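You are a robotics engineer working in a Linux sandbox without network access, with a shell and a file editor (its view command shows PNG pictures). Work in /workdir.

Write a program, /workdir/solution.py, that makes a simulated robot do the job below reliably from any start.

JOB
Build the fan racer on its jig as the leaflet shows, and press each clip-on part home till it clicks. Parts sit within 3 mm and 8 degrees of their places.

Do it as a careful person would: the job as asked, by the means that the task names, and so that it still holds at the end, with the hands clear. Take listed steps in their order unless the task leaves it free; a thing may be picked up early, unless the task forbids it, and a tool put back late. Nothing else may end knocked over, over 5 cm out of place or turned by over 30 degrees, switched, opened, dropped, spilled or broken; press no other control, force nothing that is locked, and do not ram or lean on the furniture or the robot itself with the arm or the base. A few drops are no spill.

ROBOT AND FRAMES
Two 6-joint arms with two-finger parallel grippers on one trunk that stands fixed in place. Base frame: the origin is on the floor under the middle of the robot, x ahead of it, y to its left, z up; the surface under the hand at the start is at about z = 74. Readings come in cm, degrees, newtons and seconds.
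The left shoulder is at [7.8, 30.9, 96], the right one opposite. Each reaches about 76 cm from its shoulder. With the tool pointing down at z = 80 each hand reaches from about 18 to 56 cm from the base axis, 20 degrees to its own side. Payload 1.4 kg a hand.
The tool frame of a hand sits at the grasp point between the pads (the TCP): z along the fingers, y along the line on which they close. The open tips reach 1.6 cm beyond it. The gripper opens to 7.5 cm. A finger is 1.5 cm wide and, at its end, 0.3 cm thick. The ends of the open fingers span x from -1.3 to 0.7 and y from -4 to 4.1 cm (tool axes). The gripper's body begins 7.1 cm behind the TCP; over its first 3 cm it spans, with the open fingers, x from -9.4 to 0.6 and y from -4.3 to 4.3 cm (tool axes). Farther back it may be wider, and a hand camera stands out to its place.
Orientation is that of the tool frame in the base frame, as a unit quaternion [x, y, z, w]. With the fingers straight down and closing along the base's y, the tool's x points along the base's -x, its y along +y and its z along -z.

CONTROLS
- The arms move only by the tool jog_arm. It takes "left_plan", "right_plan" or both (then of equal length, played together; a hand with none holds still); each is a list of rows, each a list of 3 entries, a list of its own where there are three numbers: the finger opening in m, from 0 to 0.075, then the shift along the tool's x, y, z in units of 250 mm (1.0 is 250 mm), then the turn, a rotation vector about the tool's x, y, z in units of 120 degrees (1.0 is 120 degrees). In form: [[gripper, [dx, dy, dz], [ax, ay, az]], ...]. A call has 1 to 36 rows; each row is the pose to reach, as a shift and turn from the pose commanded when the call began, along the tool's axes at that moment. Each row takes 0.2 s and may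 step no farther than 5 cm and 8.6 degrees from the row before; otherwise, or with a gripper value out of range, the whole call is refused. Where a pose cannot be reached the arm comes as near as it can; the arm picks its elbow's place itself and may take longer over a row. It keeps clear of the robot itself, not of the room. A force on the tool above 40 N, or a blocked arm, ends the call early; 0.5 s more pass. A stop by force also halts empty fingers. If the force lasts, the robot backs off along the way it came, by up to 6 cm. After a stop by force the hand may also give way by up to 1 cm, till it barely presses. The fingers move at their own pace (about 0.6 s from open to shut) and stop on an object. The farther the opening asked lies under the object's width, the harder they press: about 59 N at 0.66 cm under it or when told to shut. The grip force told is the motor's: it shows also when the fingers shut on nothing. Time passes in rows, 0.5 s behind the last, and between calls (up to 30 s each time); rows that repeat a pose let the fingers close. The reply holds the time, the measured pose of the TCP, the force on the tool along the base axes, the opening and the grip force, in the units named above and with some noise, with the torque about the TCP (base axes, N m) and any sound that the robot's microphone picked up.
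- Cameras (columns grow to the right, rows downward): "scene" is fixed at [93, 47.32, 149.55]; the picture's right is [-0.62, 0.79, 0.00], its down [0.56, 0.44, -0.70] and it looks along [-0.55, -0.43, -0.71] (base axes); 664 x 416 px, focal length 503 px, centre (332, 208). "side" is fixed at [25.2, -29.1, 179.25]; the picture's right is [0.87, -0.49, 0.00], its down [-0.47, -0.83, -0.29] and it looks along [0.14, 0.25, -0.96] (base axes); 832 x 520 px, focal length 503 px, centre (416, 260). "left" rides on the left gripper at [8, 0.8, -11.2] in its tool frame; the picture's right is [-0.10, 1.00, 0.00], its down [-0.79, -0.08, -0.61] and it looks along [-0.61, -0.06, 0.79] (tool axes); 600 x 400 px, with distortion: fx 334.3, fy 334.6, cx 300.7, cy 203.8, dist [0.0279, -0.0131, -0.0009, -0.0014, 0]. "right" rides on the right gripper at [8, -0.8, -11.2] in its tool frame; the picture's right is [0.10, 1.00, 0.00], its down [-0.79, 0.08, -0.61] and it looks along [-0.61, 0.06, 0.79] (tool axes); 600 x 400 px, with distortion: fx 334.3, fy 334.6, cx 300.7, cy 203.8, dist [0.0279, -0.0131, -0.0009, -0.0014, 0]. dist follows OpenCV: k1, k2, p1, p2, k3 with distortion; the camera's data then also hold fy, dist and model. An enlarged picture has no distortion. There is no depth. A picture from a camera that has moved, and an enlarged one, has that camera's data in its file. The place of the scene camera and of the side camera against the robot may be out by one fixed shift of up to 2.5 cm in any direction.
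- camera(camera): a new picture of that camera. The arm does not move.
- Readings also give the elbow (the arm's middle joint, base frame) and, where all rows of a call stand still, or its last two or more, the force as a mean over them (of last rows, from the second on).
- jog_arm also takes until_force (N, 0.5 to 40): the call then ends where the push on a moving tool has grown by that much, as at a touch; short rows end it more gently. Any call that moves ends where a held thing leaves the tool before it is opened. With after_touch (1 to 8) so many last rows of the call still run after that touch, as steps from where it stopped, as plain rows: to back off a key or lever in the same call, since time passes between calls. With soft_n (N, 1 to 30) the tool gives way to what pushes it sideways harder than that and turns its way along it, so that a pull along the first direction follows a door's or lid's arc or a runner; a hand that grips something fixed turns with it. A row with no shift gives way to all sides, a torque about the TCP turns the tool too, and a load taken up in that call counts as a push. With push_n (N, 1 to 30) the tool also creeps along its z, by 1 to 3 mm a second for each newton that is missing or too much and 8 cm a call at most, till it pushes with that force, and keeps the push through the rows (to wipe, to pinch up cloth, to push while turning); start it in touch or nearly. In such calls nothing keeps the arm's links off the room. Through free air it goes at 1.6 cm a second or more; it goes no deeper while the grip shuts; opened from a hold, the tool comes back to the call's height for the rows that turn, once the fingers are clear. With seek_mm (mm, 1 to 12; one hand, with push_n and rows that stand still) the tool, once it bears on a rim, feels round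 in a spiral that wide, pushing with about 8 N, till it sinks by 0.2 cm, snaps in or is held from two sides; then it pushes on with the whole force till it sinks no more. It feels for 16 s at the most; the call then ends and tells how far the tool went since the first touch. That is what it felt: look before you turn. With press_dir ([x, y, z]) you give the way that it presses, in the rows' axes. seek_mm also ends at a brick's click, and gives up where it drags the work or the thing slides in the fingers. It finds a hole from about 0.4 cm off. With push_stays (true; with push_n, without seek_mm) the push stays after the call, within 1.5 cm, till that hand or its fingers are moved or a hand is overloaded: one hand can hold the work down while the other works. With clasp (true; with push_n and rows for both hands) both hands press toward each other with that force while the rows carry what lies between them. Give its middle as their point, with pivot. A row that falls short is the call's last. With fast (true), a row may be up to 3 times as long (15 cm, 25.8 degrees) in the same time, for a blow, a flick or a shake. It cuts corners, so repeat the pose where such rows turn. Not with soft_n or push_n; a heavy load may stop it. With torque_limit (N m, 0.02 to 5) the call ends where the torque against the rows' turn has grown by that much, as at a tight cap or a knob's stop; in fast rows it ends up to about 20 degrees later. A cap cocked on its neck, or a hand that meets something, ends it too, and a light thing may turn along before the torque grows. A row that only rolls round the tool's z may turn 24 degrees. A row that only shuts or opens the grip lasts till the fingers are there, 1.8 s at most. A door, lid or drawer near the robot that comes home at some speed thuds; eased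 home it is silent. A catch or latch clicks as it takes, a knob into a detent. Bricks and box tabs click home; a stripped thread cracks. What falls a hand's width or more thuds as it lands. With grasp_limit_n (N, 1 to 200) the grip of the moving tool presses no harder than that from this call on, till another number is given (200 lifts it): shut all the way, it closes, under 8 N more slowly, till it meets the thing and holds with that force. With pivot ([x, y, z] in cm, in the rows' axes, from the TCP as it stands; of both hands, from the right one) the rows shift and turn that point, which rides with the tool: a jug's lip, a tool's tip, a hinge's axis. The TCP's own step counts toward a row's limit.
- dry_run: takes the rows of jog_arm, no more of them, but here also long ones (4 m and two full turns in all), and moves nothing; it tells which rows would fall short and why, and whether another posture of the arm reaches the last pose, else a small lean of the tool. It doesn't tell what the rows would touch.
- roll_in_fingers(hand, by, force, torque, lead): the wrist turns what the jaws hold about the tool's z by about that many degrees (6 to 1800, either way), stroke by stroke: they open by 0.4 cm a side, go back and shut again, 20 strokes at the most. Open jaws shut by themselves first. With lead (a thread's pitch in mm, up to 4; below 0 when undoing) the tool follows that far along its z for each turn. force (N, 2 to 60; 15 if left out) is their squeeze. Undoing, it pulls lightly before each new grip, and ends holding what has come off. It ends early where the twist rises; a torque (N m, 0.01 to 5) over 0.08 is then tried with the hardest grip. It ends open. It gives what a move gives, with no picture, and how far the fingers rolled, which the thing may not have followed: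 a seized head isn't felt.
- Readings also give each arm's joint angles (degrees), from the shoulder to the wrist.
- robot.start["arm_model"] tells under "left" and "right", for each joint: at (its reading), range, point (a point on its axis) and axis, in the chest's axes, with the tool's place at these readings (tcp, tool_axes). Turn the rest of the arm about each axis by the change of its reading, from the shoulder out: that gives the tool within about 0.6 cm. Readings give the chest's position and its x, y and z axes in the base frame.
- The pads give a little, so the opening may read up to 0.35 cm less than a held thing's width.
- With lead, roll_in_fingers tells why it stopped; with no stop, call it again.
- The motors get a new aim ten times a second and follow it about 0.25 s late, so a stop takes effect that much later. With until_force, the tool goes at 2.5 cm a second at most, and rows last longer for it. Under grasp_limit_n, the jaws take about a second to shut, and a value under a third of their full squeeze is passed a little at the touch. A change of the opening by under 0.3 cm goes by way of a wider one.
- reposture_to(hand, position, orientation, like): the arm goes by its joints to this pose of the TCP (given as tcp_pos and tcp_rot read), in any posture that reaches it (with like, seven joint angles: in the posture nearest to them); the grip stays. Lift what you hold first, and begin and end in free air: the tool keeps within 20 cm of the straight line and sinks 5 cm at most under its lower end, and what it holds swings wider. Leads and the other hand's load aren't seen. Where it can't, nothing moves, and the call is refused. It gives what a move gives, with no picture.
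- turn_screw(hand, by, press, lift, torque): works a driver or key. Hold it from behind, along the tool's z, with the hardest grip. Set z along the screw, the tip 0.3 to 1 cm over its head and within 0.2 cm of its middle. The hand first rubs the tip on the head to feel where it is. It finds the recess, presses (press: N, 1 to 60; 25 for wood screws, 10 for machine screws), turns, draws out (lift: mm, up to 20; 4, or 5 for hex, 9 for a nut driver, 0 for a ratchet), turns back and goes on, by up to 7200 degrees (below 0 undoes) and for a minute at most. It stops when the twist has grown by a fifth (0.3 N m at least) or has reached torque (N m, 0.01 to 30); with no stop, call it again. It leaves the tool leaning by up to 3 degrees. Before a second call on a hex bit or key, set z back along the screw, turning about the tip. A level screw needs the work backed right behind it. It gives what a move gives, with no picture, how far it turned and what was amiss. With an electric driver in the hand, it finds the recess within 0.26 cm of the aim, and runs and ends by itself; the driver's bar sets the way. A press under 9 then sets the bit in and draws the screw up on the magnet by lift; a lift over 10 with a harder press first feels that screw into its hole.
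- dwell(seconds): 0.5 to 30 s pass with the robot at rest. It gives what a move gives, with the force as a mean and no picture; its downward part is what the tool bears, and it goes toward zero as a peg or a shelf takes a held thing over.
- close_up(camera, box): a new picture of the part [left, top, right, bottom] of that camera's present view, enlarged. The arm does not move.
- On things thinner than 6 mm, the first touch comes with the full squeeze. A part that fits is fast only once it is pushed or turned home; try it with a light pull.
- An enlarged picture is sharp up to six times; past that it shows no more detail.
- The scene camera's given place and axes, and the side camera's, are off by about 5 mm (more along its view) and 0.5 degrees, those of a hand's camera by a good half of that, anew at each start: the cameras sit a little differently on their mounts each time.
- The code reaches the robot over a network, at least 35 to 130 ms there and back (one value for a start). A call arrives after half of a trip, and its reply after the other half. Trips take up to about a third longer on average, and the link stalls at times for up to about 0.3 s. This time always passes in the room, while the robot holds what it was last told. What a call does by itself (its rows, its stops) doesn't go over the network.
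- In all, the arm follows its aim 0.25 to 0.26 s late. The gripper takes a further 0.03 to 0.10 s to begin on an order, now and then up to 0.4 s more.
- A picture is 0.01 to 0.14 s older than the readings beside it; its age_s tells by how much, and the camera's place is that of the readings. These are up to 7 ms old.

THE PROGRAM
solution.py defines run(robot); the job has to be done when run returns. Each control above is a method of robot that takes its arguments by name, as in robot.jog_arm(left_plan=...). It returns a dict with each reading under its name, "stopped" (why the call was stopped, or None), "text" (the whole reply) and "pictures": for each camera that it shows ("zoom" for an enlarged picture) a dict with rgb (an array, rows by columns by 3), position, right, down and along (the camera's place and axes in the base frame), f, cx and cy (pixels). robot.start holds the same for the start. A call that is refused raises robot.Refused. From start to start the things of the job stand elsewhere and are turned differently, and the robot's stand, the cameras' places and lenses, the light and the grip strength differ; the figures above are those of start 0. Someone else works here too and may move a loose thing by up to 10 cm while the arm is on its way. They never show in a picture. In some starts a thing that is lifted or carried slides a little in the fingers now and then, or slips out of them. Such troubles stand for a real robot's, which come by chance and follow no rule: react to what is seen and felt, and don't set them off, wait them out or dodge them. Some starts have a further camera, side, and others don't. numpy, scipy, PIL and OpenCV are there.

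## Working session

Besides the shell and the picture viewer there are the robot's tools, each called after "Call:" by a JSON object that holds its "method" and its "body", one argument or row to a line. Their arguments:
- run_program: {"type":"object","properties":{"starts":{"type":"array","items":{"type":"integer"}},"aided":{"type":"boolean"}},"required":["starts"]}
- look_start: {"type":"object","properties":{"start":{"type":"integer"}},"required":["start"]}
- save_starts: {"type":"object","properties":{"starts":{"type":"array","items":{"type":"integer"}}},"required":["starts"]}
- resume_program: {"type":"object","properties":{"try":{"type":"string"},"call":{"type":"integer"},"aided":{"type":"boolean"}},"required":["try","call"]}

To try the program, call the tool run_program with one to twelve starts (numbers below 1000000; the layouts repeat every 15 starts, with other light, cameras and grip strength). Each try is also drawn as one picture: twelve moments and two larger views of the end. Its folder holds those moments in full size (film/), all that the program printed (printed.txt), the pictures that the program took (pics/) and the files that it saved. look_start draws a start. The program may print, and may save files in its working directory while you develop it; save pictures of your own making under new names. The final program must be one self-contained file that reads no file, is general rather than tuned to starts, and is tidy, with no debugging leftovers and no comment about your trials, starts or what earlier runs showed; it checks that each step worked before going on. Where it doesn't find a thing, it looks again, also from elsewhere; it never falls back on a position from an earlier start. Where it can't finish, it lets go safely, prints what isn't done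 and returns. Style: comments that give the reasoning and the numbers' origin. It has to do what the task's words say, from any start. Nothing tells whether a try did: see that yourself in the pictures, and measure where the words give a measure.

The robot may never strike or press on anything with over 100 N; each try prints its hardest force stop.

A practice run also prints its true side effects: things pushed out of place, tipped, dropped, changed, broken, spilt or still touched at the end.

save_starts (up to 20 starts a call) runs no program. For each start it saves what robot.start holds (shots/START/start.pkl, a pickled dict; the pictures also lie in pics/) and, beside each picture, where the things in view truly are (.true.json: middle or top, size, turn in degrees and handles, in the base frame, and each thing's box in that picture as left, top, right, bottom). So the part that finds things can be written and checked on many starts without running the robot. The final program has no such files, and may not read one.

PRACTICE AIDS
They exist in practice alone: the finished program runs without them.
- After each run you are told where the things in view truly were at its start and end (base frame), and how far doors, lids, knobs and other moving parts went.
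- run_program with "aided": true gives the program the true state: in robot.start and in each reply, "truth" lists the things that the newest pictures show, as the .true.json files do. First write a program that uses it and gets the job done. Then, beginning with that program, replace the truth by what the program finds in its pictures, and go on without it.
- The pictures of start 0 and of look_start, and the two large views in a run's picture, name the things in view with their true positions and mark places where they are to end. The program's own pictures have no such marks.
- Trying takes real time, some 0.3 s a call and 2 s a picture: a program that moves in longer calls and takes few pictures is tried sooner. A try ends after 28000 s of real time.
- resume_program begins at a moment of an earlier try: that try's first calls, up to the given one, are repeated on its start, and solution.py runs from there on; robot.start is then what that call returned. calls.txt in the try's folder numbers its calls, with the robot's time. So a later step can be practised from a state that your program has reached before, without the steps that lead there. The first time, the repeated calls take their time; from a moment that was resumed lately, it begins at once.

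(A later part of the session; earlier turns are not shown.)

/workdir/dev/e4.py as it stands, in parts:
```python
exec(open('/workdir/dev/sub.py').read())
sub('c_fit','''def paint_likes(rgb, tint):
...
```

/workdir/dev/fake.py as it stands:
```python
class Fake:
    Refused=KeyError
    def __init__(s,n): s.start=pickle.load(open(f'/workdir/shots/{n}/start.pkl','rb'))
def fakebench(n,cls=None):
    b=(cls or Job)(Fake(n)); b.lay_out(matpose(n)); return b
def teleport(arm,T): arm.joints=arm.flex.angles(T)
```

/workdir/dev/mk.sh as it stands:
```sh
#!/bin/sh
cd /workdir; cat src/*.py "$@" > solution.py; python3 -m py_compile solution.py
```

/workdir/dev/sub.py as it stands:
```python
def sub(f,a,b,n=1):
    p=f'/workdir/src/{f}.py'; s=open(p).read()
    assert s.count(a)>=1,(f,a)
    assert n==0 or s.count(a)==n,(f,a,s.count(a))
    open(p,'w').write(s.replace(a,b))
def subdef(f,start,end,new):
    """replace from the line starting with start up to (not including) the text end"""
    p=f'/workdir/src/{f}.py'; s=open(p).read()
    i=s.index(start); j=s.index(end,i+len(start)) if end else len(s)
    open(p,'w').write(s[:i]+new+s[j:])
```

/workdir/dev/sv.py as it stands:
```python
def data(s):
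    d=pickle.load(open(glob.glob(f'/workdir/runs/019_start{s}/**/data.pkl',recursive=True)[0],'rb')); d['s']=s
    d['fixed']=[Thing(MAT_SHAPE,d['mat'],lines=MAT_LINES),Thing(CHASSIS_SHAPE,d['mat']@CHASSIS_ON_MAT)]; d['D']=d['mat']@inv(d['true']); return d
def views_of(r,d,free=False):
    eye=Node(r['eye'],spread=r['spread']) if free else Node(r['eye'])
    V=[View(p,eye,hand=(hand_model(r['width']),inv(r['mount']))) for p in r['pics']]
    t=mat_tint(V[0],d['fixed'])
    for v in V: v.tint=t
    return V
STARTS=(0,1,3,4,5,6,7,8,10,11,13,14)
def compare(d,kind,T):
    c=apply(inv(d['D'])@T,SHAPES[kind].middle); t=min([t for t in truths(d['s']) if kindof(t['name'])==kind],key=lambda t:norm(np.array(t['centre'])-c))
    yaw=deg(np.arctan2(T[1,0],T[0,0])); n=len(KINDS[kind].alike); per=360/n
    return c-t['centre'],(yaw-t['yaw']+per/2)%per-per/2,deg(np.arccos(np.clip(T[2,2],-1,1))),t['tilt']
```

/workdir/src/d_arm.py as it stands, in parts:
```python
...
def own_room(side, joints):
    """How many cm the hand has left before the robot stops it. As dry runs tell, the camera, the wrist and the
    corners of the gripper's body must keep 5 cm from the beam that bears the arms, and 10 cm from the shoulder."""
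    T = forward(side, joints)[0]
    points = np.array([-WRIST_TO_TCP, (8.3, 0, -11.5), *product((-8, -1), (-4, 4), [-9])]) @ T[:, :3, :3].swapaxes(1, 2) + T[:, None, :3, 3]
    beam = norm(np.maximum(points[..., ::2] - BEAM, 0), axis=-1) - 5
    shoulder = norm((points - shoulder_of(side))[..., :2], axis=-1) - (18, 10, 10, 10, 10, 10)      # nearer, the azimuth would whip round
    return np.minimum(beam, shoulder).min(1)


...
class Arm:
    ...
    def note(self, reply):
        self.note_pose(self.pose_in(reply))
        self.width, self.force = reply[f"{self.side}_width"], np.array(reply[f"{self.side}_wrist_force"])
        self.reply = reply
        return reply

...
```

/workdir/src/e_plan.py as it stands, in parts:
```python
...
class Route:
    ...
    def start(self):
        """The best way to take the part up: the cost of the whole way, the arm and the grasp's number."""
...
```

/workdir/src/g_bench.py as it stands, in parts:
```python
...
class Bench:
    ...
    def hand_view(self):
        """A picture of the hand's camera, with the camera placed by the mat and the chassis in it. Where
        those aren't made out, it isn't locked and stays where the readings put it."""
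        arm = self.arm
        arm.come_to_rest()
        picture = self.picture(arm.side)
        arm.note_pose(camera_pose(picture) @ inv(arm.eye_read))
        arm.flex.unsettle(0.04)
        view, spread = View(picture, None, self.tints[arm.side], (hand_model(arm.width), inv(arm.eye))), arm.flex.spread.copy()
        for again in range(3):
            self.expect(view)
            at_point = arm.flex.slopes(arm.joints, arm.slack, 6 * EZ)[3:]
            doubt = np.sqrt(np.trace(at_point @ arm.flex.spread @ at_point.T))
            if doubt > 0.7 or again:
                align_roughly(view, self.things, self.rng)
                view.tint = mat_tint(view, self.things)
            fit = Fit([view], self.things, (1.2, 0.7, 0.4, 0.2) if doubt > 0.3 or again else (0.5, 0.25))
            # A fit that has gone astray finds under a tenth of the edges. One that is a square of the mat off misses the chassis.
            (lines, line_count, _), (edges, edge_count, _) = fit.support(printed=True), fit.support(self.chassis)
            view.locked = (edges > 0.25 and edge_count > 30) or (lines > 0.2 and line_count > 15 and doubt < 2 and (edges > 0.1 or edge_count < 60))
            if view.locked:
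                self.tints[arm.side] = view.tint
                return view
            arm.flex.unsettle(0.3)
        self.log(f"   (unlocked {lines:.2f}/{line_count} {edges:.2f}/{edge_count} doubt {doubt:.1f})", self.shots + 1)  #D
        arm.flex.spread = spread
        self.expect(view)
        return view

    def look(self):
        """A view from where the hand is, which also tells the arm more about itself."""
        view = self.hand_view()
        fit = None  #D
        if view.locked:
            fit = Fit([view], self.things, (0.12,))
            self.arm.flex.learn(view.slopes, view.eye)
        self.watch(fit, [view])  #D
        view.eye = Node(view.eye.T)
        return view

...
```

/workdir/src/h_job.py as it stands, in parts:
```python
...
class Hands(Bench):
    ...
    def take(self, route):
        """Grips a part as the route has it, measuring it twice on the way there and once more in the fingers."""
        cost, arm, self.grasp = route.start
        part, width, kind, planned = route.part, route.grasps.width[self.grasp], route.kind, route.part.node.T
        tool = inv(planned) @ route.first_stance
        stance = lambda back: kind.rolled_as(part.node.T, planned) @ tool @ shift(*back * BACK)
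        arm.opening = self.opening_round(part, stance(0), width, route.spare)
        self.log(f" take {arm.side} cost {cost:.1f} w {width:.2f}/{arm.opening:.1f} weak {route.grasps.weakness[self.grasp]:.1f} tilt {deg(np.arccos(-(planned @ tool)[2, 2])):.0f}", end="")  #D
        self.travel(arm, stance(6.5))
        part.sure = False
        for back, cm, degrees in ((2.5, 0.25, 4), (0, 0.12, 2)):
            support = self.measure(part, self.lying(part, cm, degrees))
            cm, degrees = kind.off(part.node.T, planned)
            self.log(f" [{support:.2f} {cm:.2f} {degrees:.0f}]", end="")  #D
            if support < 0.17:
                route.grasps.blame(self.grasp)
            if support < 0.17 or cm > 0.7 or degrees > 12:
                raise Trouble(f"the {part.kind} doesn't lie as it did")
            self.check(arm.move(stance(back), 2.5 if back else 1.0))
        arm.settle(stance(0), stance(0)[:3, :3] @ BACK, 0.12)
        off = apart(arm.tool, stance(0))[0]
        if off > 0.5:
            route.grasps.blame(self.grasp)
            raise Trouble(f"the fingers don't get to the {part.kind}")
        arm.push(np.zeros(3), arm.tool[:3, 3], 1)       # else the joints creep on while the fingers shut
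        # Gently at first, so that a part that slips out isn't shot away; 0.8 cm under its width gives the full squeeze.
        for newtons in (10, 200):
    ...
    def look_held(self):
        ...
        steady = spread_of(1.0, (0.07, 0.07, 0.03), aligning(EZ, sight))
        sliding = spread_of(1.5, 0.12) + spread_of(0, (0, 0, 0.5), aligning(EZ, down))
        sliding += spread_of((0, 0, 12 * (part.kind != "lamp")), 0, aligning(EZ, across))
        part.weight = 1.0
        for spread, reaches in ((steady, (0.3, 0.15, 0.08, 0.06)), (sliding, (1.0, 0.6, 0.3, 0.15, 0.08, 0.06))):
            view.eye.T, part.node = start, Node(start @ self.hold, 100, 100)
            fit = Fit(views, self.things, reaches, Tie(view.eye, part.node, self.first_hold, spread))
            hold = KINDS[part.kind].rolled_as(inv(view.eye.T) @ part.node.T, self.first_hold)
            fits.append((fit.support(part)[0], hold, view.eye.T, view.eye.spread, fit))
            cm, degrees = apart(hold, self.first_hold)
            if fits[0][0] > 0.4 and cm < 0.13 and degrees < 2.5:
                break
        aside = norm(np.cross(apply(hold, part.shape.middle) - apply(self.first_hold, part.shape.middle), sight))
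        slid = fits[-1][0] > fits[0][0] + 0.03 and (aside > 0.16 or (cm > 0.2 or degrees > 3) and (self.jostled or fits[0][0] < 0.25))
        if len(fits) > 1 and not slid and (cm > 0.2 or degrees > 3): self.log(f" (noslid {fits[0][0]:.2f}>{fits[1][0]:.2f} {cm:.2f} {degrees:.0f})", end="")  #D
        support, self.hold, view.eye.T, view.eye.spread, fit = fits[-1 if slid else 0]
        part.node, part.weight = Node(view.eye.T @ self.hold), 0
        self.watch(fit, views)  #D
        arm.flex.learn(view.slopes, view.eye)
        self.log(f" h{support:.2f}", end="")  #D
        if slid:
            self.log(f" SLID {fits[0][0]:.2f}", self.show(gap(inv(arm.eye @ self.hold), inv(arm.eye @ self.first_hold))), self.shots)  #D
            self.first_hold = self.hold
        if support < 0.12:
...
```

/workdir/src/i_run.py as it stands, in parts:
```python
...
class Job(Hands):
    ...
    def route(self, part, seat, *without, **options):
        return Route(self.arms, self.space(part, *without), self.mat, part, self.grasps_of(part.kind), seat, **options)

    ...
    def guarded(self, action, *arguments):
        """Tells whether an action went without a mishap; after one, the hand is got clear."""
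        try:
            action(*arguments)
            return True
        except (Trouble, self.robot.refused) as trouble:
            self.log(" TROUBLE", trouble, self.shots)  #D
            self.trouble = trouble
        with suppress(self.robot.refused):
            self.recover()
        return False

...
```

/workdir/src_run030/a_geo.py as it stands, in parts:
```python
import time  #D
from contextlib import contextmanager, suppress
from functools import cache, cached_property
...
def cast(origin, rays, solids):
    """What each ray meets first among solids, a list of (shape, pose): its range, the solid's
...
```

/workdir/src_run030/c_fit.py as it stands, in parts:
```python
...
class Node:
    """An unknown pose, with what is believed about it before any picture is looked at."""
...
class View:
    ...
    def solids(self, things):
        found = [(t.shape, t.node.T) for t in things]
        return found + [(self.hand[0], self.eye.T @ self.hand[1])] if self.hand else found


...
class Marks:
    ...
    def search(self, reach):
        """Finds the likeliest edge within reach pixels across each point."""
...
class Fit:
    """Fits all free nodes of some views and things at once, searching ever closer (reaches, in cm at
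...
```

```bash
cd /workdir && cat src/c_fit.py
```

```text
# ---------------------------------------------------------------------------------------------
# Measuring: the edges of the models are fitted to the edges in the pictures.
# ---------------------------------------------------------------------------------------------
class Node:
    """An unknown pose, with what is believed about it before any picture is looked at."""

    def __init__(self, T, cm=None, degrees=None, spread=None):
        self.T, self.prior = T.copy(), T.copy()
        self.free = cm is not None or spread is not None
        if cm is not None:
            spread = np.diag(np.r_[rad(np.ones(3) * degrees), np.ones(3) * cm] ** 2)
        self.spread = spread if self.free else np.zeros((6, 6))
        self.firmness = np.linalg.inv(spread) if self.free else None


class Thing:
    """A model at a pose. Only things with a weight have their edges measured; all of them hide others."""

    def __init__(self, shape, node, weight=1.0, lines=None):
        self.shape, self.weight, self.lines = shape, weight, lines
        self.node = node if isinstance(node, Node) else Node(node)


def camera_pose(picture):
    u, _, v = np.linalg.svd(np.array([picture["right"], picture["down"], picture["along"]], float).T)
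    return pose(u @ v, picture["position"])


def tones(rgb):
    """Two hues and the brightness as logarithms, so that light and colour cast only add to them."""
    r, g, b = np.moveaxis(np.log(np.asarray(rgb, np.float32) + 8), -1, 0)
    return np.stack([r - g, b - g, (r + g + b) / 3], -1)


class View:
    """A picture without distortion, the node of its camera, and the fingers that stand in its way."""

    def __init__(self, picture, eye, tint=(0, 0, 0), hand=None):
        rgb = np.ascontiguousarray(picture["rgb"][..., :3])
        self.f, self.centre = float(picture["f"]), np.array([picture["cx"], picture["cy"]], float)
        if picture.get("dist") is not None:
            K = np.array([[self.f, 0, self.centre[0] - 0.5], [0, self.f, self.centre[1] - 0.5], [0, 0, 1]])
            raw = K.copy()
            raw[1, 1] = picture.get("fy", self.f)
            rgb = cv2.undistort(rgb, raw, np.array(picture["dist"], float), None, K)
        self.rgb = cv2.GaussianBlur(rgb.astype(np.float32), (0, 0), 0.7)
        self.size = np.array(rgb.shape[1::-1])
        self.eye, self.tint, self.hand = eye, np.array(tint, float), hand

    def pixels(self, points):
        inside = apply(inv(self.eye.T), points)
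        return inside[..., :2] / np.maximum(inside[..., 2:], 1e-3) * self.f + self.centre

    def rays(self, pixels):
        flat = (np.asarray(pixels, float) - self.centre) / self.f
        return unit(np.concatenate([flat, np.ones(flat.shape[:-1] + (1,))], -1)) @ self.eye.T[:3, :3].T

    def grid(self, cell):
        return np.stack(np.meshgrid(*((np.arange(n // cell) + 0.5) * cell for n in self.size)), -1)

    def holds(self, pixels, margin=0):
        return ((pixels > margin) & (pixels < self.size - margin)).all(-1)

    def colours(self, pixels):
        where = np.asarray(pixels - 0.5, np.float32).reshape(len(pixels), -1, 2)
        found = cv2.remap(self.rgb, where, None, cv2.INTER_LINEAR, borderMode=cv2.BORDER_REPLICATE)
        return found.reshape(pixels.shape[:-1] + (3,))

    def solids(self, things):
        found = [(t.shape, t.node.T) for t in things]
        return found + [(self.hand[0], self.eye.T @ self.hand[1])] if self.hand else found


def model_edges(thing, origin):
    """The outlines and creases of a thing as seen from origin: their ends, the way out of the
    solid, whether each is an outline, whether it is smooth, its rounding and how far it is trusted."""
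    T, found = thing.node.T, []
    o = (origin - T[:3, 3]) @ T[:3, :3]
    for piece in thing.shape:
        if not piece.trust:
            continue
        a, b = piece.normals[piece.sides[:, 0]], piece.normals[piece.sides[:, 1]]
        to = o - piece.ends[:, 0]
        front_a, front_b = (a * to).sum(1) > 0, (b * to).sum(1) > 0
        outline = front_a != front_b
        crease = front_a & front_b & ((a * b).sum(1) < 0.8) & (not piece.smooth)     # it bends by over 37 degrees
        keep = outline | crease
        ends, outline, mean = piece.ends[keep], outline[keep], unit(a + b)[keep]
        across = unit(np.cross(ends[:, 1] - ends[:, 0], to[keep]))
        across *= np.where((across * mean).sum(1) < 0, -1, 1)[:, None]
        ends = ends + piece.rounding * np.where(outline[:, None], across, mean)[:, None]
        found.append(np.c_[ends.reshape(-1, 6), across, outline,
                           np.full((len(ends), 3), (piece.smooth, piece.rounding, piece.trust))])
    found = np.vstack(found) if found else np.zeros((0, 13))
    ends, out = apply(T, found[:, :6].reshape(-1, 2, 3)), found[:, 6:9] @ T[:3, :3].T
    return ends, out, *(found[:, 9:11].T > 0), *found[:, 11:].T


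def spaced(view, ends, spacing):
    """Points about spacing pixels apart on those parts of some segments that lie in the view, and
    the segment of each."""
    inside = apply(inv(view.eye.T), ends)
    low, high = np.zeros(len(ends)), np.ones(len(ends))
    (left, top), (right, bottom) = (4 - view.centre) / view.f, (view.size - 4 - view.centre) / view.f
    for wall in ((1, 0, -left), (-1, 0, right), (0, 1, -top), (0, -1, bottom)):
        a, b = (inside @ wall).T
        cut = a / np.where(np.abs(a - b) < 1e-9, 1e-9, a - b)
        low, high = np.where(a < 0, np.maximum(low, cut), low), np.where(b < 0, np.minimum(high, cut), high)
        high[(a < 0) & (b < 0)] = -1
    cuts = np.c_[low, np.maximum(low, high)]
    tips = inside[:, :1] + cuts[..., None] * (inside[:, 1:] - inside[:, :1])
    depth = np.maximum(tips[..., 2], 1e-3)
    length = norm(np.diff(tips[..., :2] / depth[..., None], axis=1)[:, 0], axis=1) * view.f
    golden = np.arange(len(ends)) * 0.618 % 1      # short segments take turns at getting a point
    counts = np.where(high > low, np.minimum(length / spacing + golden, 40), 0).astype(int)
    which = np.repeat(np.arange(len(ends)), counts)
    s = (np.arange(len(which)) - np.repeat(np.cumsum(counts) - counts, counts) + 0.5) / counts[which]
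    s = s * depth[which, 0] / (s * depth[which, 0] + (1 - s) * depth[which, 1])     # evenly in the picture
    s = cuts[which, 0] + s * (cuts[which, 1] - cuts[which, 0])
    return ends[which, 0] + s[:, None] * (ends[which, 1] - ends[which, 0]), which


class Marks:
    """Points on the visible edges (or printed lines) of one thing in one view, and where they are found."""

    def __init__(self, view, things, thing, spacing, printed=False):
        self.view, self.thing, self.printed = view, thing, printed
        origin, T = view.eye.T[:3, 3], thing.node.T
        if printed:
            ends = apply(T, thing.lines)
            out, outline = np.cross(ends[:, 1] - ends[:, 0], EZ), np.zeros(len(ends), bool)
            smooth, rounding, trust = outline, np.zeros(len(ends)), np.ones(len(ends))
        else:
            ends, out, outline, smooth, rounding, trust = model_edges(thing, origin)
        points, which = spaced(view, ends, spacing)
        self.count = len(points)
        if not self.count:
            return
        far = norm(points - origin, axis=1)
        pixels = view.pixels(points)
        along = unit(view.pixels(points + 0.01 * unit(ends[which, 1] - ends[which, 0])) - pixels)
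        across = along[:, ::-1] * (1, -1)
        across *= np.where(((view.pixels(points + 0.01 * unit(out[which])) - pixels) * across).sum(1) < 0, -1, 1)[:, None]
        # A ray to each side tells whether the edge is in sight and which colours meet there.
        side = (1.5 + 0.5 * rounding[which] * view.f / far)[:, None] * across
        side = side * 4 if printed else side
        solids, me = view.solids(things), things.index(thing)
        hits = cast(origin, view.rays(np.vstack([pixels - side, pixels + side])), solids)
        reach, who, paint, normal = (h.reshape(2, self.count, *h.shape[1:]) for h in hits)
        slack = 0.25 + 8 * norm(side, axis=1) * far / view.f
        keep = (who[0] == me) & (np.abs(reach[0] - far) < slack) & (reach[1] > far - slack)
        keep &= (who[1] == me) | (outline[which] & (reach[1] > far - 0.3))
        keep &= (paint[1] != HIDDEN) & (paint[0] != HIDDEN)
        if printed:
            keep &= (paint == MAT).all(0)
        else:
            keep &= (paint[0] != paint[1]) | (((normal[0] * normal[1]).sum(1) < 0.85) & ~smooth[which])
        self.count = int(keep.sum())
        self.points, self.across = apply(inv(T), points[keep]), across[keep]
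        self.paint, self.lit = paint[:, keep], normal[:, keep, 2]
        self.scale = view.f / far[keep]
        # The points of one edge err together, so a long edge counts for less than their number.
        crowd = np.bincount(which[keep], minlength=1)[which[keep]] * spacing / self.scale
        self.trust = trust[which[keep]] * thing.weight * spacing / self.scale / np.sqrt(0.3 * np.maximum(crowd, 0.3))
        self.trust = np.minimum(self.trust, thing.weight) * np.where(self.paint[0] == self.paint[1], 0.4, 1)

    def search(self, reach):
        """Finds the likeliest edge within reach pixels across each point."""
        view = self.view
        self.pixels = view.pixels(apply(self.thing.node.T, self.points))
        steps = np.arange(-reach - 4, reach + 5)
        grid = self.pixels[:, None] + steps[:, None] * self.across[:, None]
        along = (self.across[:, ::-1] * (1, -1))[:, None]
        rgb = sum(view.colours(grid + k * along) for k in (-2, 0, 2)) / 3
        tone = tones(rgb) - view.tint
        at = lambda a, k: a[:, 3 + k:len(steps) - 3 + k]
        if self.printed:
            light = tone[..., 2]
            strength = at(light, 0) - (at(light, -3) + at(light, 3)) / 2
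            ridge = at(light, 0) - np.maximum(at(light, -3), at(light, 3))
            hue = ((at(tone, 3) + at(tone, -3))[..., :2] / 2 - TONES[MAT, :2]) / 0.2
            score = np.clip(ridge / 0.06, 0, 1) * np.exp(-0.5 * (hue ** 2).sum(-1))
        else:
            inner, outer = (at(tone, -2) + at(tone, -3)) / 2, (at(tone, 2) + at(tone, 3)) / 2
            strength = norm(at(rgb, 1) - at(rgb, -1), axis=-1) / (at(rgb, 0).mean(-1) + 25) ** 0.5
            want, play = TONES[self.paint][:, :, None], PLAY[self.paint][:, :, None]
            same = (self.paint[0] == self.paint[1])[:, None, None]
            step = want[0] - want[1] + 0.4 * (self.lit[0] - self.lit[1])[:, None, None] * EZ
            bleed = 0.2 * norm(step[..., :2], axis=-1, keepdims=True)     # a bright paint tints its neighbour
            miss = ((inner - outer - step) / (np.hypot(*play) * np.where(same, (1, 1, 0.7), 1) + bleed)) ** 2
            for seen, k in ((inner, 0), (outer, 1)):
                miss[..., :2] += 0.5 * ((seen - want[k])[..., :2] / (np.hypot(play[k][..., :2], 0.06) + bleed)) ** 2
            score = strength ** 2 / (strength ** 2 + 0.6) / (1 + miss.sum(-1) / 6) ** 3
        before, here, after = strength[:, :-2], strength[:, 1:-1], strength[:, 2:]
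        score = score[:, 1:-1] * ((here >= before) & (here > after)) * view.holds(grid[:, 4:-4], 3)
        best = (score / (1 + (steps[4:-4] / reach) ** 2)).argmax(1)
        before, here, after, self.score = (a[np.arange(self.count), best] for a in (before, here, after, score))
        self.offset = steps[4:-4][best] + 0.5 * (after - before) / np.maximum(2 * here - before - after, 1e-6)
        self.score = np.minimum(self.score / 0.5, 1)

    def errors(self):
        """How far the found edges lie from the model's (pixels), and how that changes as a point moves."""
        view, points = self.view, apply(self.thing.node.T, self.points)
        inside = apply(inv(view.eye.T), points)
        error = self.offset - ((view.pixels(points) - self.pixels) * self.across).sum(1)
        slope = np.c_[self.across, -(self.across * inside[:, :2]).sum(1) / inside[:, 2]] * view.f / inside[:, 2:]
        return error, slope @ view.eye.T[:3, :3].T, points

    def noise(self):
        """An edge is found to about half a pixel, and the models are right to about 0.15 mm."""
        return np.hypot(0.45, 0.015 * self.scale)


class Tie:
    """The belief that one node (a held part) keeps the pose relative in the frame of another (a camera)."""

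    def __init__(self, carrier, rider, relative, spread):
        self.carrier, self.rider, self.relative, self.firmness = carrier, rider, relative, np.linalg.inv(spread)

    def terms(self):
        R, arm = self.carrier.T[:3, :3], self.rider.T[:3, 3] - self.carrier.T[:3, 3]
        by_rider = np.kron(np.eye(2), R.T)
        by_carrier = -by_rider @ np.block([[np.eye(3), np.zeros((3, 3))], [-skew(arm), np.eye(3)]])
        return gap(inv(self.carrier.T) @ self.rider.T, self.relative), by_carrier, by_rider


class Fit:
    """Fits all free nodes of some views and things at once, searching ever closer (reaches, in cm at
    the thing) to where the last round left the edges."""

    def __init__(self, views, things, reaches=(0.5, 0.25, 0.12, 0.06), tie=None, spacing=7):
        nodes = [v.eye for v in views] + [t.node for t in things] + ([tie.carrier, tie.rider] if tie else [])
        self.nodes = [n for n in dict.fromkeys(nodes) if n.free]
        self.tie = tie
        for reach in reaches:
            self.marks = []
            for view, thing in product(views, things):
                if thing.weight and (view.eye.free or thing.node.free or not self.nodes):
                    sparse = spacing if thing.node.free else 2 * spacing
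                    self.marks.append(Marks(view, things, thing, sparse))
                    if thing.lines is not None and reach < 1.6:     # farther off, one line passes for the next
                        self.marks.append(Marks(view, things, thing, sparse, printed=True))
            self.marks = [m for m in self.marks if m.count]
            for m in self.marks:
                m.reach = int(np.clip(reach * np.median(m.scale), 3, 60))
                m.search(m.reach)
            for narrowing in (1, 0.5, 0.25, 0.15):
                self.improve(narrowing)

    def span(self, node):
        k = 6 * self.nodes.index(node)
        return slice(k, k + 6)

    def improve(self, narrowing):
        """One Gauss-Newton step, in which edges that are far off count for little."""
        n = 6 * len(self.nodes)
        H, g = np.zeros((n, n)), np.zeros(n)
        for node in self.nodes:
            H[self.span(node), self.span(node)] += node.firmness
            g[self.span(node)] += node.firmness @ gap(node.prior, node.T)
        for m in self.marks:
            error, slope, points = m.errors()
            noise = m.noise()
            m.agreed = m.score / (1 + (error / np.maximum(2.5 * noise, narrowing * m.reach)) ** 2) ** 2
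            J = np.zeros((m.count, n))
            for node, sign in ((m.thing.node, 1), (m.view.eye, -1)):
                if node.free:
                    J[:, self.span(node)] += sign * np.c_[np.cross(points - node.T[:3, 3], slope), slope]
            weighted = J.T * (m.agreed * m.trust / noise ** 2)
            H, g = H + weighted @ J, g + weighted @ error
        if self.tie:
            error, J = self.tie_terms()
            H, g = H + J.T @ self.tie.firmness @ J, g - J.T @ self.tie.firmness @ error
        self.spread = np.linalg.inv(H)
        step = self.spread @ g
        for node in self.nodes:
            node.T = nudged(node.T, step[self.span(node)])
            node.spread = self.spread[self.span(node), self.span(node)]

    def tie_terms(self):
        error, by_carrier, by_rider = self.tie.terms()
        J = np.zeros((6, 6 * len(self.nodes)))
        for node, by in ((self.tie.carrier, by_carrier), (self.tie.rider, by_rider)):
            if node.free:
                J[:, self.span(node)] = by
        return error, J

    def support(self, thing=None, view=None, printed=False):
        """The share of the expected edges that was found in its place, how many were expected, and their weight."""
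        chosen = [m for m in self.marks
                  if thing in (None, m.thing) and view in (None, m.view) and m.printed == printed]
        total = sum(m.trust.sum() for m in chosen)
        return sum((m.agreed * m.trust).sum() for m in chosen) / max(total, 1e-6), sum(m.count for m in chosen), total


def mat_tint(view, things):
    """The colour cast and exposure of a view: how far the mat in it lies from its usual tone."""
    grid = view.grid(20).reshape(-1, 2)
    on_mat = cast(view.eye.T[:3, 3], view.rays(grid), view.solids(things))[2] == MAT
    found = tones(view.colours(grid[on_mat])) - TONES[MAT] if on_mat.sum() > 25 else view.tint[None]
    green = found[:, 0] < np.percentile(found[:, 0], 15) + 0.12     # whatever else may be there is redder
    return np.median(found[green], 0)


def paint_likes(rgb, tint):
    """For each pixel, how like each paint it is. The tails are heavy because of sheen and reflections.
    Where only the red is overexposed, it may truly be up to a half stronger."""
    def likes(colours):
        tone, weights = (tones(colours) - tint).astype(np.float32), PLAY ** -2
        terms = np.concatenate([tone ** 2, tone, np.ones_like(tone[..., :1])], -1)
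        miss = terms @ np.c_[weights, -2 * weights * TONES, (weights * TONES ** 2).sum(1)].T.astype(np.float32)
        return (1 + miss / 8) ** -5.5 / PLAY.prod(1).astype(np.float32)

    like, clipped = likes(rgb), (rgb[..., 0] > 245) & (rgb[..., 1] < 205)
    like[clipped] = np.max([likes(rgb[clipped] * (more, 1, 1)) for more in (1, 1.15, 1.3, 1.5)], 0)
    return like


def paint_odds(rgb, tint):
    """For each pixel, how likely each of the plain paints is."""
    like = paint_likes(rgb, tint)
    like[..., [HIDDEN, CHROME, PRINT, HOLE]] = 0
    return like / like.sum(-1, keepdims=True)


def align_roughly(view, things, rng):
    """Moves a camera, within what is believed of it, to where the colours of its picture agree best with
    the things. The edge fit takes over from there."""
    eye, cell = view.eye, view.size[0] / 100
    columns, rows = np.meshgrid(*(np.arange(cell / 2, n, cell) for n in view.size))
    rays = view.rays(np.c_[columns.ravel(), rows.ravel()])
    reach, who, paint, _ = cast(eye.T[:3, 3], rays, view.solids(things))
    painted = paint.reshape(rows.shape).astype(np.float32)
    hidden = cv2.dilate((painted == HIDDEN).astype(np.uint8), np.ones((3, 3))) > 0
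    kernel = np.ones((9, 9))
    border = (cv2.dilate(painted, kernel) != cv2.erode(painted, kernel)) & ~hidden & (painted >= 0)
    chosen = rng.permutation(np.flatnonzero(border))[:1500]
    if len(chosen) < 50:
        return
    points, paint = eye.T[:3, 3] + rays[chosen] * reach[chosen, None], paint[chosen]
    weight = np.bincount(paint)[paint] ** -0.4      # small patches tell more than their size
    odds = paint_odds(cv2.resize(view.rgb, None, fx=2 / cell, fy=2 / cell, interpolation=cv2.INTER_AREA), view.tint)
    for alike in ([WOOD, BOARD, LABEL, BRASS], [WHITE, LABEL, STEEL], [BLACK, STEEL], [ORANGE, COPPER]):
        odds[..., alike] = np.maximum(odds[..., alike], 0.7 * odds[..., alike].sum(-1, keepdims=True))
    odds[..., [CHROME, PRINT]] = odds[..., [MAT, BLUE]]
    blind = cv2.resize(hidden.astype(np.uint8), odds.shape[1::-1], interpolation=cv2.INTER_NEAREST) > 0
    odds[blind] = 0.4
    mean, spread, firmness = np.zeros(6), 2 * eye.spread, np.linalg.inv(eye.spread)
    for blur in (3, 2.5, 2, 1.5, 1, 1):
        soft = cv2.copyMakeBorder(cv2.GaussianBlur(odds.astype(np.float32), (0, 0), blur), 1, 1, 1, 1, cv2.BORDER_CONSTANT)
        soft[[0, -1]] = soft[:, [0, -1]] = 0.4
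        twists = rng.multivariate_normal(mean, spread, 400)
        turns = Rotation.from_rotvec(twists[:, :3]).as_matrix() @ eye.T[:3, :3]
        inside = (points - eye.T[:3, 3] - twists[:, None, 3:]) @ turns
        at = (inside[..., :2] / np.maximum(inside[..., 2:], 1e-3) * view.f + view.centre) * 2 / cell + 1
        at = np.clip(at, 0, np.array(soft.shape[1::-1]) - 1).astype(int)
        score = soft[at[..., 1], at[..., 0], paint] @ weight / weight.sum()
        best = twists[np.argsort(0.001 * (twists @ firmness * twists).sum(1) - score)[:30]]
        mean, spread = best.mean(0), 1.3 * np.cov(best.T) + 0.003 * eye.spread
    eye.T = nudged(eye.T, mean)
```

```bash
cd /workdir && grep -l Traceback runs/0[23]*/log.txt; grep -h -A30 Traceback runs/0[23]*/log.txt | grep -E "Error" | sort | uniq -c; grep -h TROUBLE runs/029*/log.txt runs/030*/log.txt | sed -E 's/.*TROUBLE //; s/ [0-9]+$//' | cut -c1-110 | sort | uniq -c | sort -rn; ls runs | sed 's/_.*//' | uniq -c | tail -8; for d in runs/030_*; do echo $d $(grep -c " miss " $d/log.txt) misses $(grep -c "<pop" $d/log.txt) pops $(grep -c "set down" $d/log.txt) setdowns $(tail -1 $d/calls.txt 2>/dev/null); done
```

```text
runs/020_start2/log.txt
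runs/020_start8/log.txt
      2 AttributeError: 'NoneType' object has no attribute 'copy'
     44 the propeller can't be gripped where it lies
     14 the left arm doesn't get where it is sent
      9 the lamp doesn't lie as it did
      8 the fingers don't get to the propeller
      8 the fingers don't get to the jumper
      4 the keeper doesn't lie as it did
      1 the strap isn't where it was thought to be
      1 the right arm doesn't get where it is sent
      1 the pylon isn't where it was thought to be
      1 the lamp isn't where it was thought to be
      1 the fingers don't get to the wheels
      1 the fingers don't get to the lamp
      1 the fingers didn't shut on the guard as they should
      1 the arm was stopped: stopped in row 7 (right hand): the force on the tool passed its limit at 40 N (the readin
      1 the arm was stopped: stopped in row 26 (left hand): the held thing left the tool; the commanded pose is now th
      1 the arm was stopped: stopped in row 18 (right hand): the held thing left the tool; the commanded pose is now t
      1 the arm was stopped: stopped in row 14 (right hand): the held thing left the tool; the commanded pose is now t
      1 the arm was stopped: stopped in row 12 (right hand): the arm was blocked; the commanded pose is now the measur
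     10 024
      1 025
     12 026
      8 027
      1 028
     12 029
     12 030
      8 031
runs/030_start46 0 misses 1 pops 3 setdowns 1180 1774.6 s jog_arm
runs/030_start47 1 misses 1 pops 2 setdowns 1176 1693.6 s jog_arm
runs/030_start48 1 misses 1 pops 3 setdowns 1159 1685.1 s jog_arm
runs/030_start49 6 misses 1 pops 4 setdowns 1258 1807.4 s jog_arm
runs/030_start50 0 misses 0 pops 6 setdowns 1328 1992.8 s jog_arm
runs/030_start51 6 misses 2 pops 5 setdowns 1366 1967.7 s jog_arm
runs/030_start52 0 misses 0 pops 1 setdowns
runs/030_start53 0 misses 1 pops 2 setdowns 1026 1574.1 s jog_arm
runs/030_start54 5 misses 2 pops 2 setdowns 1279 1853.0 s jog_arm
runs/030_start55 0 misses 0 pops 5 setdowns 1193 1769.8 s jog_arm
runs/030_start56 1 misses 1 pops 3 setdowns 1121 1609.5 s jog_arm
runs/030_start58 0 misses 1 pops 2 setdowns 1170 1664.4 s jog_arm
```

```bash
cd /workdir && grep -n -B3 -A3 "TROUBLE" runs/030*/log.txt | grep -v "propeller can't\|left arm doesn't\|askew\|astray\|SHORT" | cut -c1-330 | head -90
```

```text
runs/030_start46/log.txt-96- open +1.21 jump 0.01,0.03,-0.03 end 0.47 accept 0.18 1.0 -0.3,-0.6,-0.8° 0.14,-0.03,-0.10 202
runs/030_start46/log.txt-97-STEP 15 guard t=1638 cpu=426
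runs/030_start46/log.txt-98- take right cost 5.8 w 1.18/3.5 weak 1.4 tilt 24 [0.71 0.04 0] [0.64 0.05 0] g1.18/12 g1.12/52 off 0.10 sup 0.65 in hand -1.8,-0.7,0.1° -0.02,0.28,-0.02 205
runs/030_start46/log.txt:99: <STOP stopped in row 14 (right hand): the held thing left the tool; the commanded pose is now th t=1669.2> TROUBLE the arm was stopped: stopped in row 14 (right hand): the held thing left the tool; the commanded pose is now the measured one 205
runs/030_start46/log.txt-100- inspect guard 3 views sup 0.49 margin 0.20 at [ -1.2 -12.7   3.9] tilt 90 208
runs/030_start46/log.txt-102- [0.66 0.20 0] [0.71 0.17 0] g1.18/10 g1.12/52 off 0.09 sup 0.70 in hand 0.7,-0.0,-0.5° -0.00,0.09,-0.13 211
--
runs/030_start49/log.txt-35- [0.75 0.05 1] [0.73 0.04 1] g2.58/10 g2.52/49 off 0.05 sup 0.27 in hand -1.1,0.7,0.4° 0.01,0.15,0.15 80
runs/030_start49/log.txt-36- (noslid 0.39>0.40 0.18 3) h0.39 open +1.21 jump -0.08,0.04,0.24 set down at [ -7. -11.   1.] tilt 90 sup 0.62 -0.0,-0.0,0.4° 0.08,-0.10,0.03 82
runs/030_start49/log.txt-37- inspect jumper 4 views sup 0.52 margin 0.07 at [ -7.4 -10.2   0.7] tilt 89 86
runs/030_start49/log.txt:38: take right cost 12.9 w 2.60/4.9 weak 2.4 tilt 41 [0.78 0.04 1] [0.75 0.04 1] TROUBLE the fingers don't get to the jumper 88
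runs/030_start49/log.txt-39- inspect jumper 3 views sup 0.57 margin 0.05 at [ -7.4 -10.2   0.7] tilt 90 91
runs/030_start49/log.txt-40- take right cost 14.6 w 2.60/4.9 weak 2.1 tilt 24 [0.72 0.02 0] [0.66 0.03 0] g2.58/10 g2.52/48 off 0.10 sup 0.37 in hand 1.3,-2.6,0.3° -0.09,-0.01,0.09 94
runs/030_start49/log.txt-41- h0.26 open +1.21 jump -0.06,0.15,0.01 set down at [-7. -4.  0.] tilt 13 sup 0.63 -1.0,0.9,-3.5° -0.16,-0.25,-0.33 96
--
runs/030_start49/log.txt-101- touch pylon right 7.0 at [1.3 1.7 4. ] z [ 0.  0. -1.] 0.02,-0.01,0.01 <snap jog_arm t=1776.9> F3:0.04,-0.16,-0.10 222
runs/030_start49/log.txt-102- inspect propeller 2 views sup 0.62 margin 0.05 at [  0.7 -30.1   2. ] tilt 47 224
runs/030_start49/log.txt-125-END cpu 447.220525163
--
runs/030_start50/log.txt-25- open +0.88 jump -0.06,0.13,0.14 end 0.64 accept 0.03 1.6 -0.3,-0.4,-1.6° 0.02,0.02,0.02 62
runs/030_start50/log.txt-26-STEP 3 keeper t=419 cpu=67
runs/030_start50/log.txt-27- inspect keeper 3 views sup 0.62 margin 0.04 at [-17.7  17.1   0.1] tilt 27 65
runs/030_start50/log.txt:28: take left cost 12.4 w 2.79/5.1 weak 1.7 tilt 21 [0.65 0.31 15] TROUBLE the keeper doesn't lie as it did 66
runs/030_start50/log.txt-29- inspect keeper 2 views sup 0.55 margin 0.04 at [-17.6  17.1   0.1] tilt 27 68
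runs/030_start50/log.txt:30: take left cost 12.4 w 2.79/5.1 weak 1.7 tilt 21 [0.65 0.33 14] TROUBLE the keeper doesn't lie as it did 69
runs/030_start50/log.txt-31- inspect keeper 2 views sup 0.54 margin 0.04 at [-17.6  17.1   0.1] tilt 27 71
runs/030_start50/log.txt:32: take left cost 12.4 w 2.79/5.1 weak 1.7 tilt 21 [0.65 0.33 15] TROUBLE the keeper doesn't lie as it did 72
runs/030_start50/log.txt-33- inspect keeper 4 views sup 0.52 margin 0.04 at [-17.7  17.1   0.1] tilt 28 76
runs/030_start50/log.txt:34: take left cost 12.4 w 2.79/5.1 weak 1.7 tilt 22 [0.65 0.32 15] TROUBLE the keeper doesn't lie as it did 77
runs/030_start50/log.txt-35- inspect keeper 3 views sup 0.37 margin 0.04 at [-17.8  17.2   0.1] tilt 27 80
runs/030_start50/log.txt-36- take left cost 12.4 w 2.79/5.1 weak 1.7 tilt 21 [0.56 0.25 8] [0.47 0.19 7] g2.77/11 g2.7/53 off 0.39 sup 0.44 in hand -4.3,0.6,0.2° 0.02,0.50,-0.21 83
runs/030_start50/log.txt-37- h0.84 open +1.21 jump -0.05,0.10,0.04 set down at [-10.  30.   0.] tilt 0 sup 0.77 0.0,0.0,0.2° -0.21,0.06,-0.01 85
--
runs/030_start50/log.txt-41-STEP 4 battery t=853 cpu=365
runs/030_start50/log.txt-42- inspect battery 2 views sup 0.57 margin 1.00 at [-2.4 15.   0.8] tilt 1 94
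runs/030_start50/log.txt-43- take left cost 6.8 w 2.64/4.9 weak 2.2 tilt 6 [0.69 0.05 1] [0.63 0.05 1] g2.55/14 g2.48/54 off 0.06 sup 0.54 in hand -1.2,0.2,0.4° 0.08,-0.00,-0.08 97
runs/030_start50/log.txt:44: <STOP stopped in row 26 (left hand): the held thing left the tool; the commanded pose is now the t=889.9> TROUBLE the arm was stopped: stopped in row 26 (left hand): the held thing left the tool; the commanded pose is now the measured one 97
runs/030_start50/log.txt-45- inspect battery 3 views sup 0.47 margin 0.24 at [3.6 4.7 2.9] tilt 17 100
runs/030_start50/log.txt-46- take left cost 21.0 w 4.87/7.1 weak 5.9 tilt 23 [0.55 0.07 0] [0.61 0.07 1] g4.81/8 g4.74/54 off 0.15 sup 0.69 in hand 0.3,0.2,0.4° 0.01,-0.00,0.14 103
runs/030_start50/log.txt-47- h0.65 open +1.21 jump -0.04,-0.12,0.04 set down at [-4. 18.  0.] tilt 0 sup 0.65 -0.0,-0.6,-0.1° -0.06,-0.01,-0.02 105
--
runs/030_start51/log.txt-115-   (way short by 3.2)
runs/030_start51/log.txt-120-   (way short by 1.7)
runs/030_start51/log.txt-125-   (way short by 3.6)
runs/030_start51/log.txt-130-   (way short by 4.3)
runs/030_start51/log.txt-135-   (way short by 3.8)
runs/030_start51/log.txt-140-   (way short by 4.5)
runs/030_start51/log.txt-145-   (way short by 5.1)
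runs/030_start51/log.txt-150-   (way short by 3.6)
runs/030_start51/log.txt-155-   (way short by 5.5)
runs/030_start51/log.txt-160-   (way short by 5.1)
runs/030_start51/log.txt-165-   (way short by 6.8)
--
runs/030_start55/log.txt-45-   (unlocked 0.00/0 0.00/0 doubt 1.1) 96
runs/030_start55/log.txt-46- inspect strap 2 views None 96
runs/030_start55/log.txt-47-   LOST strap [  6.51 -57.37   1.24]
runs/030_start55/log.txt:48: TROUBLE the strap isn't where it was thought to be 96
runs/030_start55/log.txt-49-   (unlocked 0.00/0 0.00/0 doubt 0.9) 98
runs/030_start55/log.txt-50-   (unlocked 0.97/1 0.00/0 doubt 0.9) 99
runs/030_start55/log.txt-51-   (unlocked 0.00/0 0.00/0 doubt 0.9) 100
--
runs/030_start55/log.txt-107- take right cost 10.4 w 0.20/2.5 weak 1.0 tilt 6 [0.72 0.02 0] [0.77 0.01 0] g0.2/14 g0.14/59 off 0.08 sup 0.68 in hand 0.8,-0.6,0.1° -0.09,-0.07,0.07 220
runs/030_start55/log.txt-108- h0.74 open +1.21 jump 0.08,-0.13,0.37 set down at [-10.  -8.   0.] tilt 0 sup 0.78 -0.0,0.3,0.5° -0.12,-0.09,0.01 222
runs/030_start55/log.txt-109- take right cost 8.1 w 5.50/7.5 weak 2.0 tilt 40 [0.62 0.02 0] [0.61 0.02 0] g5.49/6 g5.4/56 off 0.10 sup 0.50 in hand -0.8,1.3,0.4° 0.08,-0.15,0.02 225
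runs/030_start55/log.txt:110: <STOP stopped in row 18 (right hand): the held thing left the tool; the commanded pose is now th t=1732.8> TROUBLE the arm was stopped: stopped in row 18 (right hand): the held thing left the tool; the commanded pose is now the measured one 225
runs/030_start55/log.txt-111- inspect propeller 3 views sup 0.63 margin 0.13 at [  2.2 -24.7   0.5] tilt 1 228
runs/030_start55/log.txt-132-END cpu 458.024588317
--
runs/030_start56/log.txt-91- gauge 0.43 0.5,0.7,-0.4° 0.04,-0.13,0.02 197
runs/030_start56/log.txt-92- inspect propeller 2 views sup 0.64 margin 0.15 at [  0.7 -30.    1.5] tilt 0 199
runs/030_start56/log.txt-119-END cpu 419.785402729
```

```bash
cd /workdir && cat > /tmp/e.py <<'EOF'
exec(open('/workdir/dev/sub.py').read())
sub('h_job','cost, arm, self.grasp = route.start','_, arm, self.grasp = route.start')
sub('h_job','cost {cost:.1f} w','cost {route.start[0]:.1f} w')
sub('h_job','''            if support < 0.17 or cm > 0.7 or degrees > 12:
                raise''','''            if support < 0.17 or cm > 0.7 or degrees > 12:
                part.sure = support > 0.55      # seen that well, it only needs a new plan
                raise''')
sub('h_job','view.eye.T, view.eye.spread, fit))','view.eye.T, view.eye.spread))')
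sub('h_job','support, self.hold, view.eye.T, view.eye.spread, fit = fits','support, self.hold, view.eye.T, view.eye.spread = fits')
sub('g_bench','''        fit = None  #D
        if view.locked:
            fit = Fit([view], self.things, (0.12,))
''','''        if view.locked:
            Fit([view], self.things, (0.12,))
''')
sub('g_bench','''        self.watch(fit, [view])  #D
        view.eye = Node(view.eye.T)''','''        self.watch(None, [view])  #D
        view.eye = Node(view.eye.T)''')
sub('d_arm','''    """How many cm the hand has left before the robot stops it. As dry runs tell, the camera, the wrist and the
    corners of the gripper's body must keep 5 cm from the beam that bears the arms, and 10 cm from the shoulder."""''',
'''    """How many cm the hand has left before the robot stops it. The robot's own guard keeps the camera, the wrist
    and the corners of the gripper's body 5 cm from the beam that bears the arms, and 10 cm from the shoulder."""''')
sub('i_run','''        """Tells whether an action went without a mishap; after one, the hand is got clear."""''',
'''        """Tells whether an action went without a mishap; after one, the hand is got clear.
        A ValueError comes of a picture that leaves a fit nothing to go by."""''')
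sub('i_run','except (Trouble, self.robot.refused) as trouble:','except (Trouble, ValueError, self.robot.refused) as trouble:')
sub('i_run','''            self.log(" TROUBLE", trouble, self.shots)  #D
''','''            self.log(" TROUBLE", trouble, self.shots, traceback.format_exc() * (type(trouble) is not Trouble))  #D
''')
sub('a_geo','import time  #D\n','''"""Builds the fan racer on its jig, part by part in the leaflet's order.

The arms' readings are off by millimetres and degrees, far more than a peg forgives. So all is done in the
frame of the mat: each picture of a hand's camera is fitted to models of the mat, the chassis and the parts,
which tells where the hand truly is and how the part lies in it. A part is found by its colours, measured from
close by, gripped in a way that also suits its seat (or else set down and gripped anew), lined up by sight,
felt in and pressed. The clips are counted by ear, and one that has let go is pressed home again.
"""
import time  #D
''')
EOF
python3 /tmp/e.py
cat > dev/final.sh <<'EOF'
#!/bin/sh
cd /workdir; cat src/*.py | grep -v '#D$' > ${1:-solution.py}; python3 -m py_compile ${1:-solution.py}
EOF
chmod +x dev/final.sh; dev/final.sh /tmp/clean.py
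cat > dev/lint.py <<'EOF'
import ast,sys,re
src=open(sys.argv[1]).read(); t=ast.parse(src)
loads={n.id for n in ast.walk(t) if isinstance(n,ast.Name) and isinstance(n.ctx,ast.Load)}
attrs={n.attr for n in ast.walk(t) if isinstance(n,ast.Attribute) and isinstance(n.ctx,ast.Load)}
stores={n.attr for n in ast.walk(t) if isinstance(n,ast.Attribute) and isinstance(n.ctx,ast.Store)}
print('attrs never read',stores-attrs)
for f in ast.walk(t):
    if isinstance(f,(ast.FunctionDef,ast.ClassDef)) and f.name not in loads|attrs and not f.name.startswith('__'): print('unused def',f.name)
    if isinstance(f,ast.FunctionDef):
        l={n.id for n in ast.walk(f) if isinstance(n,ast.Name) and isinstance(n.ctx,ast.Load)}
        s={n.id for n in ast.walk(f) if isinstance(n,ast.Name) and isinstance(n.ctx,ast.Store)}|{a.arg for a in f.args.args}
        if s-l-{'_','self'}: print(f.name,s-l-{'_','self'})
for n in t.body:
    if isinstance(n,ast.Assign):
        for x in ast.walk(n):
            if isinstance(x,ast.Name) and isinstance(x.ctx,ast.Store) and x.id not in loads: print('unused global',x.id)
    if isinstance(n,(ast.Import,ast.ImportFrom)):
        for a in n.names:
            if (a.asname or a.name) not in loads: print('unused import',a.name)
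import builtins
defined={n.id for n in ast.walk(t) if isinstance(n,ast.Name) and isinstance(n.ctx,ast.Store)}|{n.name for n in ast.walk(t) if isinstance(n,(ast.FunctionDef,ast.ClassDef))}|{n.arg for n in ast.walk(t) if isinstance(n,ast.arg)}|{a.asname or a.name for n in ast.walk(t) if isinstance(n,(ast.Import,ast.ImportFrom)) for a in n.names}|set(dir(builtins))
print('undefined',loads-defined, [a for a in ('log','watch','shots','show') if re.search(r'self\.'+a+r'\b',src)])
print('lines',src.count('\n'),'longest',max(map(len,src.splitlines())))
EOF
python3 dev/lint.py /tmp/clean.py
```

```text
attrs never read {'force'}
align_roughly {'who'}
unused def run
undefined {'trouble'} []
lines 2779 longest 148
```

```bash
cd /workdir && cat > /tmp/e.py <<'EOF'
exec(open('/workdir/dev/sub.py').read())
sub('d_arm','''        self.width, self.force = reply[f"{self.side}_width"], np.array(reply[f"{self.side}_wrist_force"])
        self.reply = reply
''','''        self.width, self.reply = reply[f"{self.side}_width"], reply
        self.force = np.array(reply[f"{self.side}_wrist_force"])  #D
''')
sub('c_fit','''    reach, who, paint, _ = cast(eye.T[:3, 3], rays, view.solids(things))''','''    reach, _, paint, _ = cast(eye.T[:3, 3], rays, view.solids(things))''')
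EOF
python3 /tmp/e.py; dev/final.sh /tmp/clean.py; python3 dev/lint.py /tmp/clean.py; dev/mk.sh dev/dbg.py; cat dev/t37.py | head -30; timeout 500 python3 dev/t37.py 3 11 2>&1 | tail -40 | cut -c1-200
```

```text
attrs never read set()
unused def run
undefined {'trouble'} []
lines 2778 longest 148
exec(open('dev/lib.py').read()); exec(open('dev/fake.py').read())
W={**pickle.load(open('dev/founda.pkl','rb')),**pickle.load(open('dev/foundb.pkl','rb'))}
D=pickle.load(open('dev/riva.pkl','rb'))+pickle.load(open('dev/rivb.pkl','rb')); exec(open('dev/sv.py').read())
Bench.log=staticmethod(lambda *a,**k:None); exec(open('dev/setup.py').read())
for s in map(int,sys.argv[1:]):
    b=fakebench(s); b.grasps_of=G; M=b.mat; t0=time.time(); out=[]
    b.leaflet=M@W[s][0] if s in W else M@shift(21,0,-1.2); g=b.ground()
    for t in truths(s):
        k=kindof(t['name']); T=tpose(t,M)
        if t['tilt'] and k not in('motor','propeller') and s in W:
            T=min((M@X for kk,X in W[s][1] if kk==k),key=lambda X:norm(X[:3,3]-T[:3,3])); d=data(s)
            for ss,kk,R,_ in D:
                if ss==s and kk==k:
                    r=max(R,key=lambda r:r['A']-.15*r['N']); X=inv(d['D'])@r['T']
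                    if norm(X[:3,3]-T[:3,3])<4: T=X
            if (s,k)==(10,'strap'): T=shift(*t['centre'])@turn(EZ,3)@turn(EY,90)@shift(0,0,-1.07)
        elif t['tilt'] and k not in('motor','propeller'): T=moved(T,-g.clearance(apply(T,SHAPES[k].hull),0)*EZ)
        b.parts.append(Part(k,KINDS[k].righted(T))); b.parts[-1].sure=True
    for step,(k,_) in enumerate(STEPS):
        o=''; t1=time.time()
        for hop in range(5):
            seat=b.seat(step); c=[p for p in b.parts if p.kind==k and p.step is None]
            part=min(c,key=lambda p:b.route(p,seat).start[0]) if len(c)>1 else c[0]; route=b.route(part,seat); mine=part
            r2=b.put_aside(route)
            if r2: o+='(%.0f %s aside)'%(route.start[0],r2.part.kind); route=r2; part=r2.part
            if route.start[0]>38:
                o+='(%.0f askew)'%route.start[0]
                try: route=b.askew(route)
                except Trouble: o+='!!'; break
            cost,arm,n=route.start; o+='%s%.0f'%(arm.side[0],cost)
Traceback (most recent call last):
  File "/workdir/dev/t37.py", line 24, in <module>
    r2=b.put_aside(route)
       ^^^^^^^^^^^
AttributeError: 'Job' object has no attribute 'put_aside'
```

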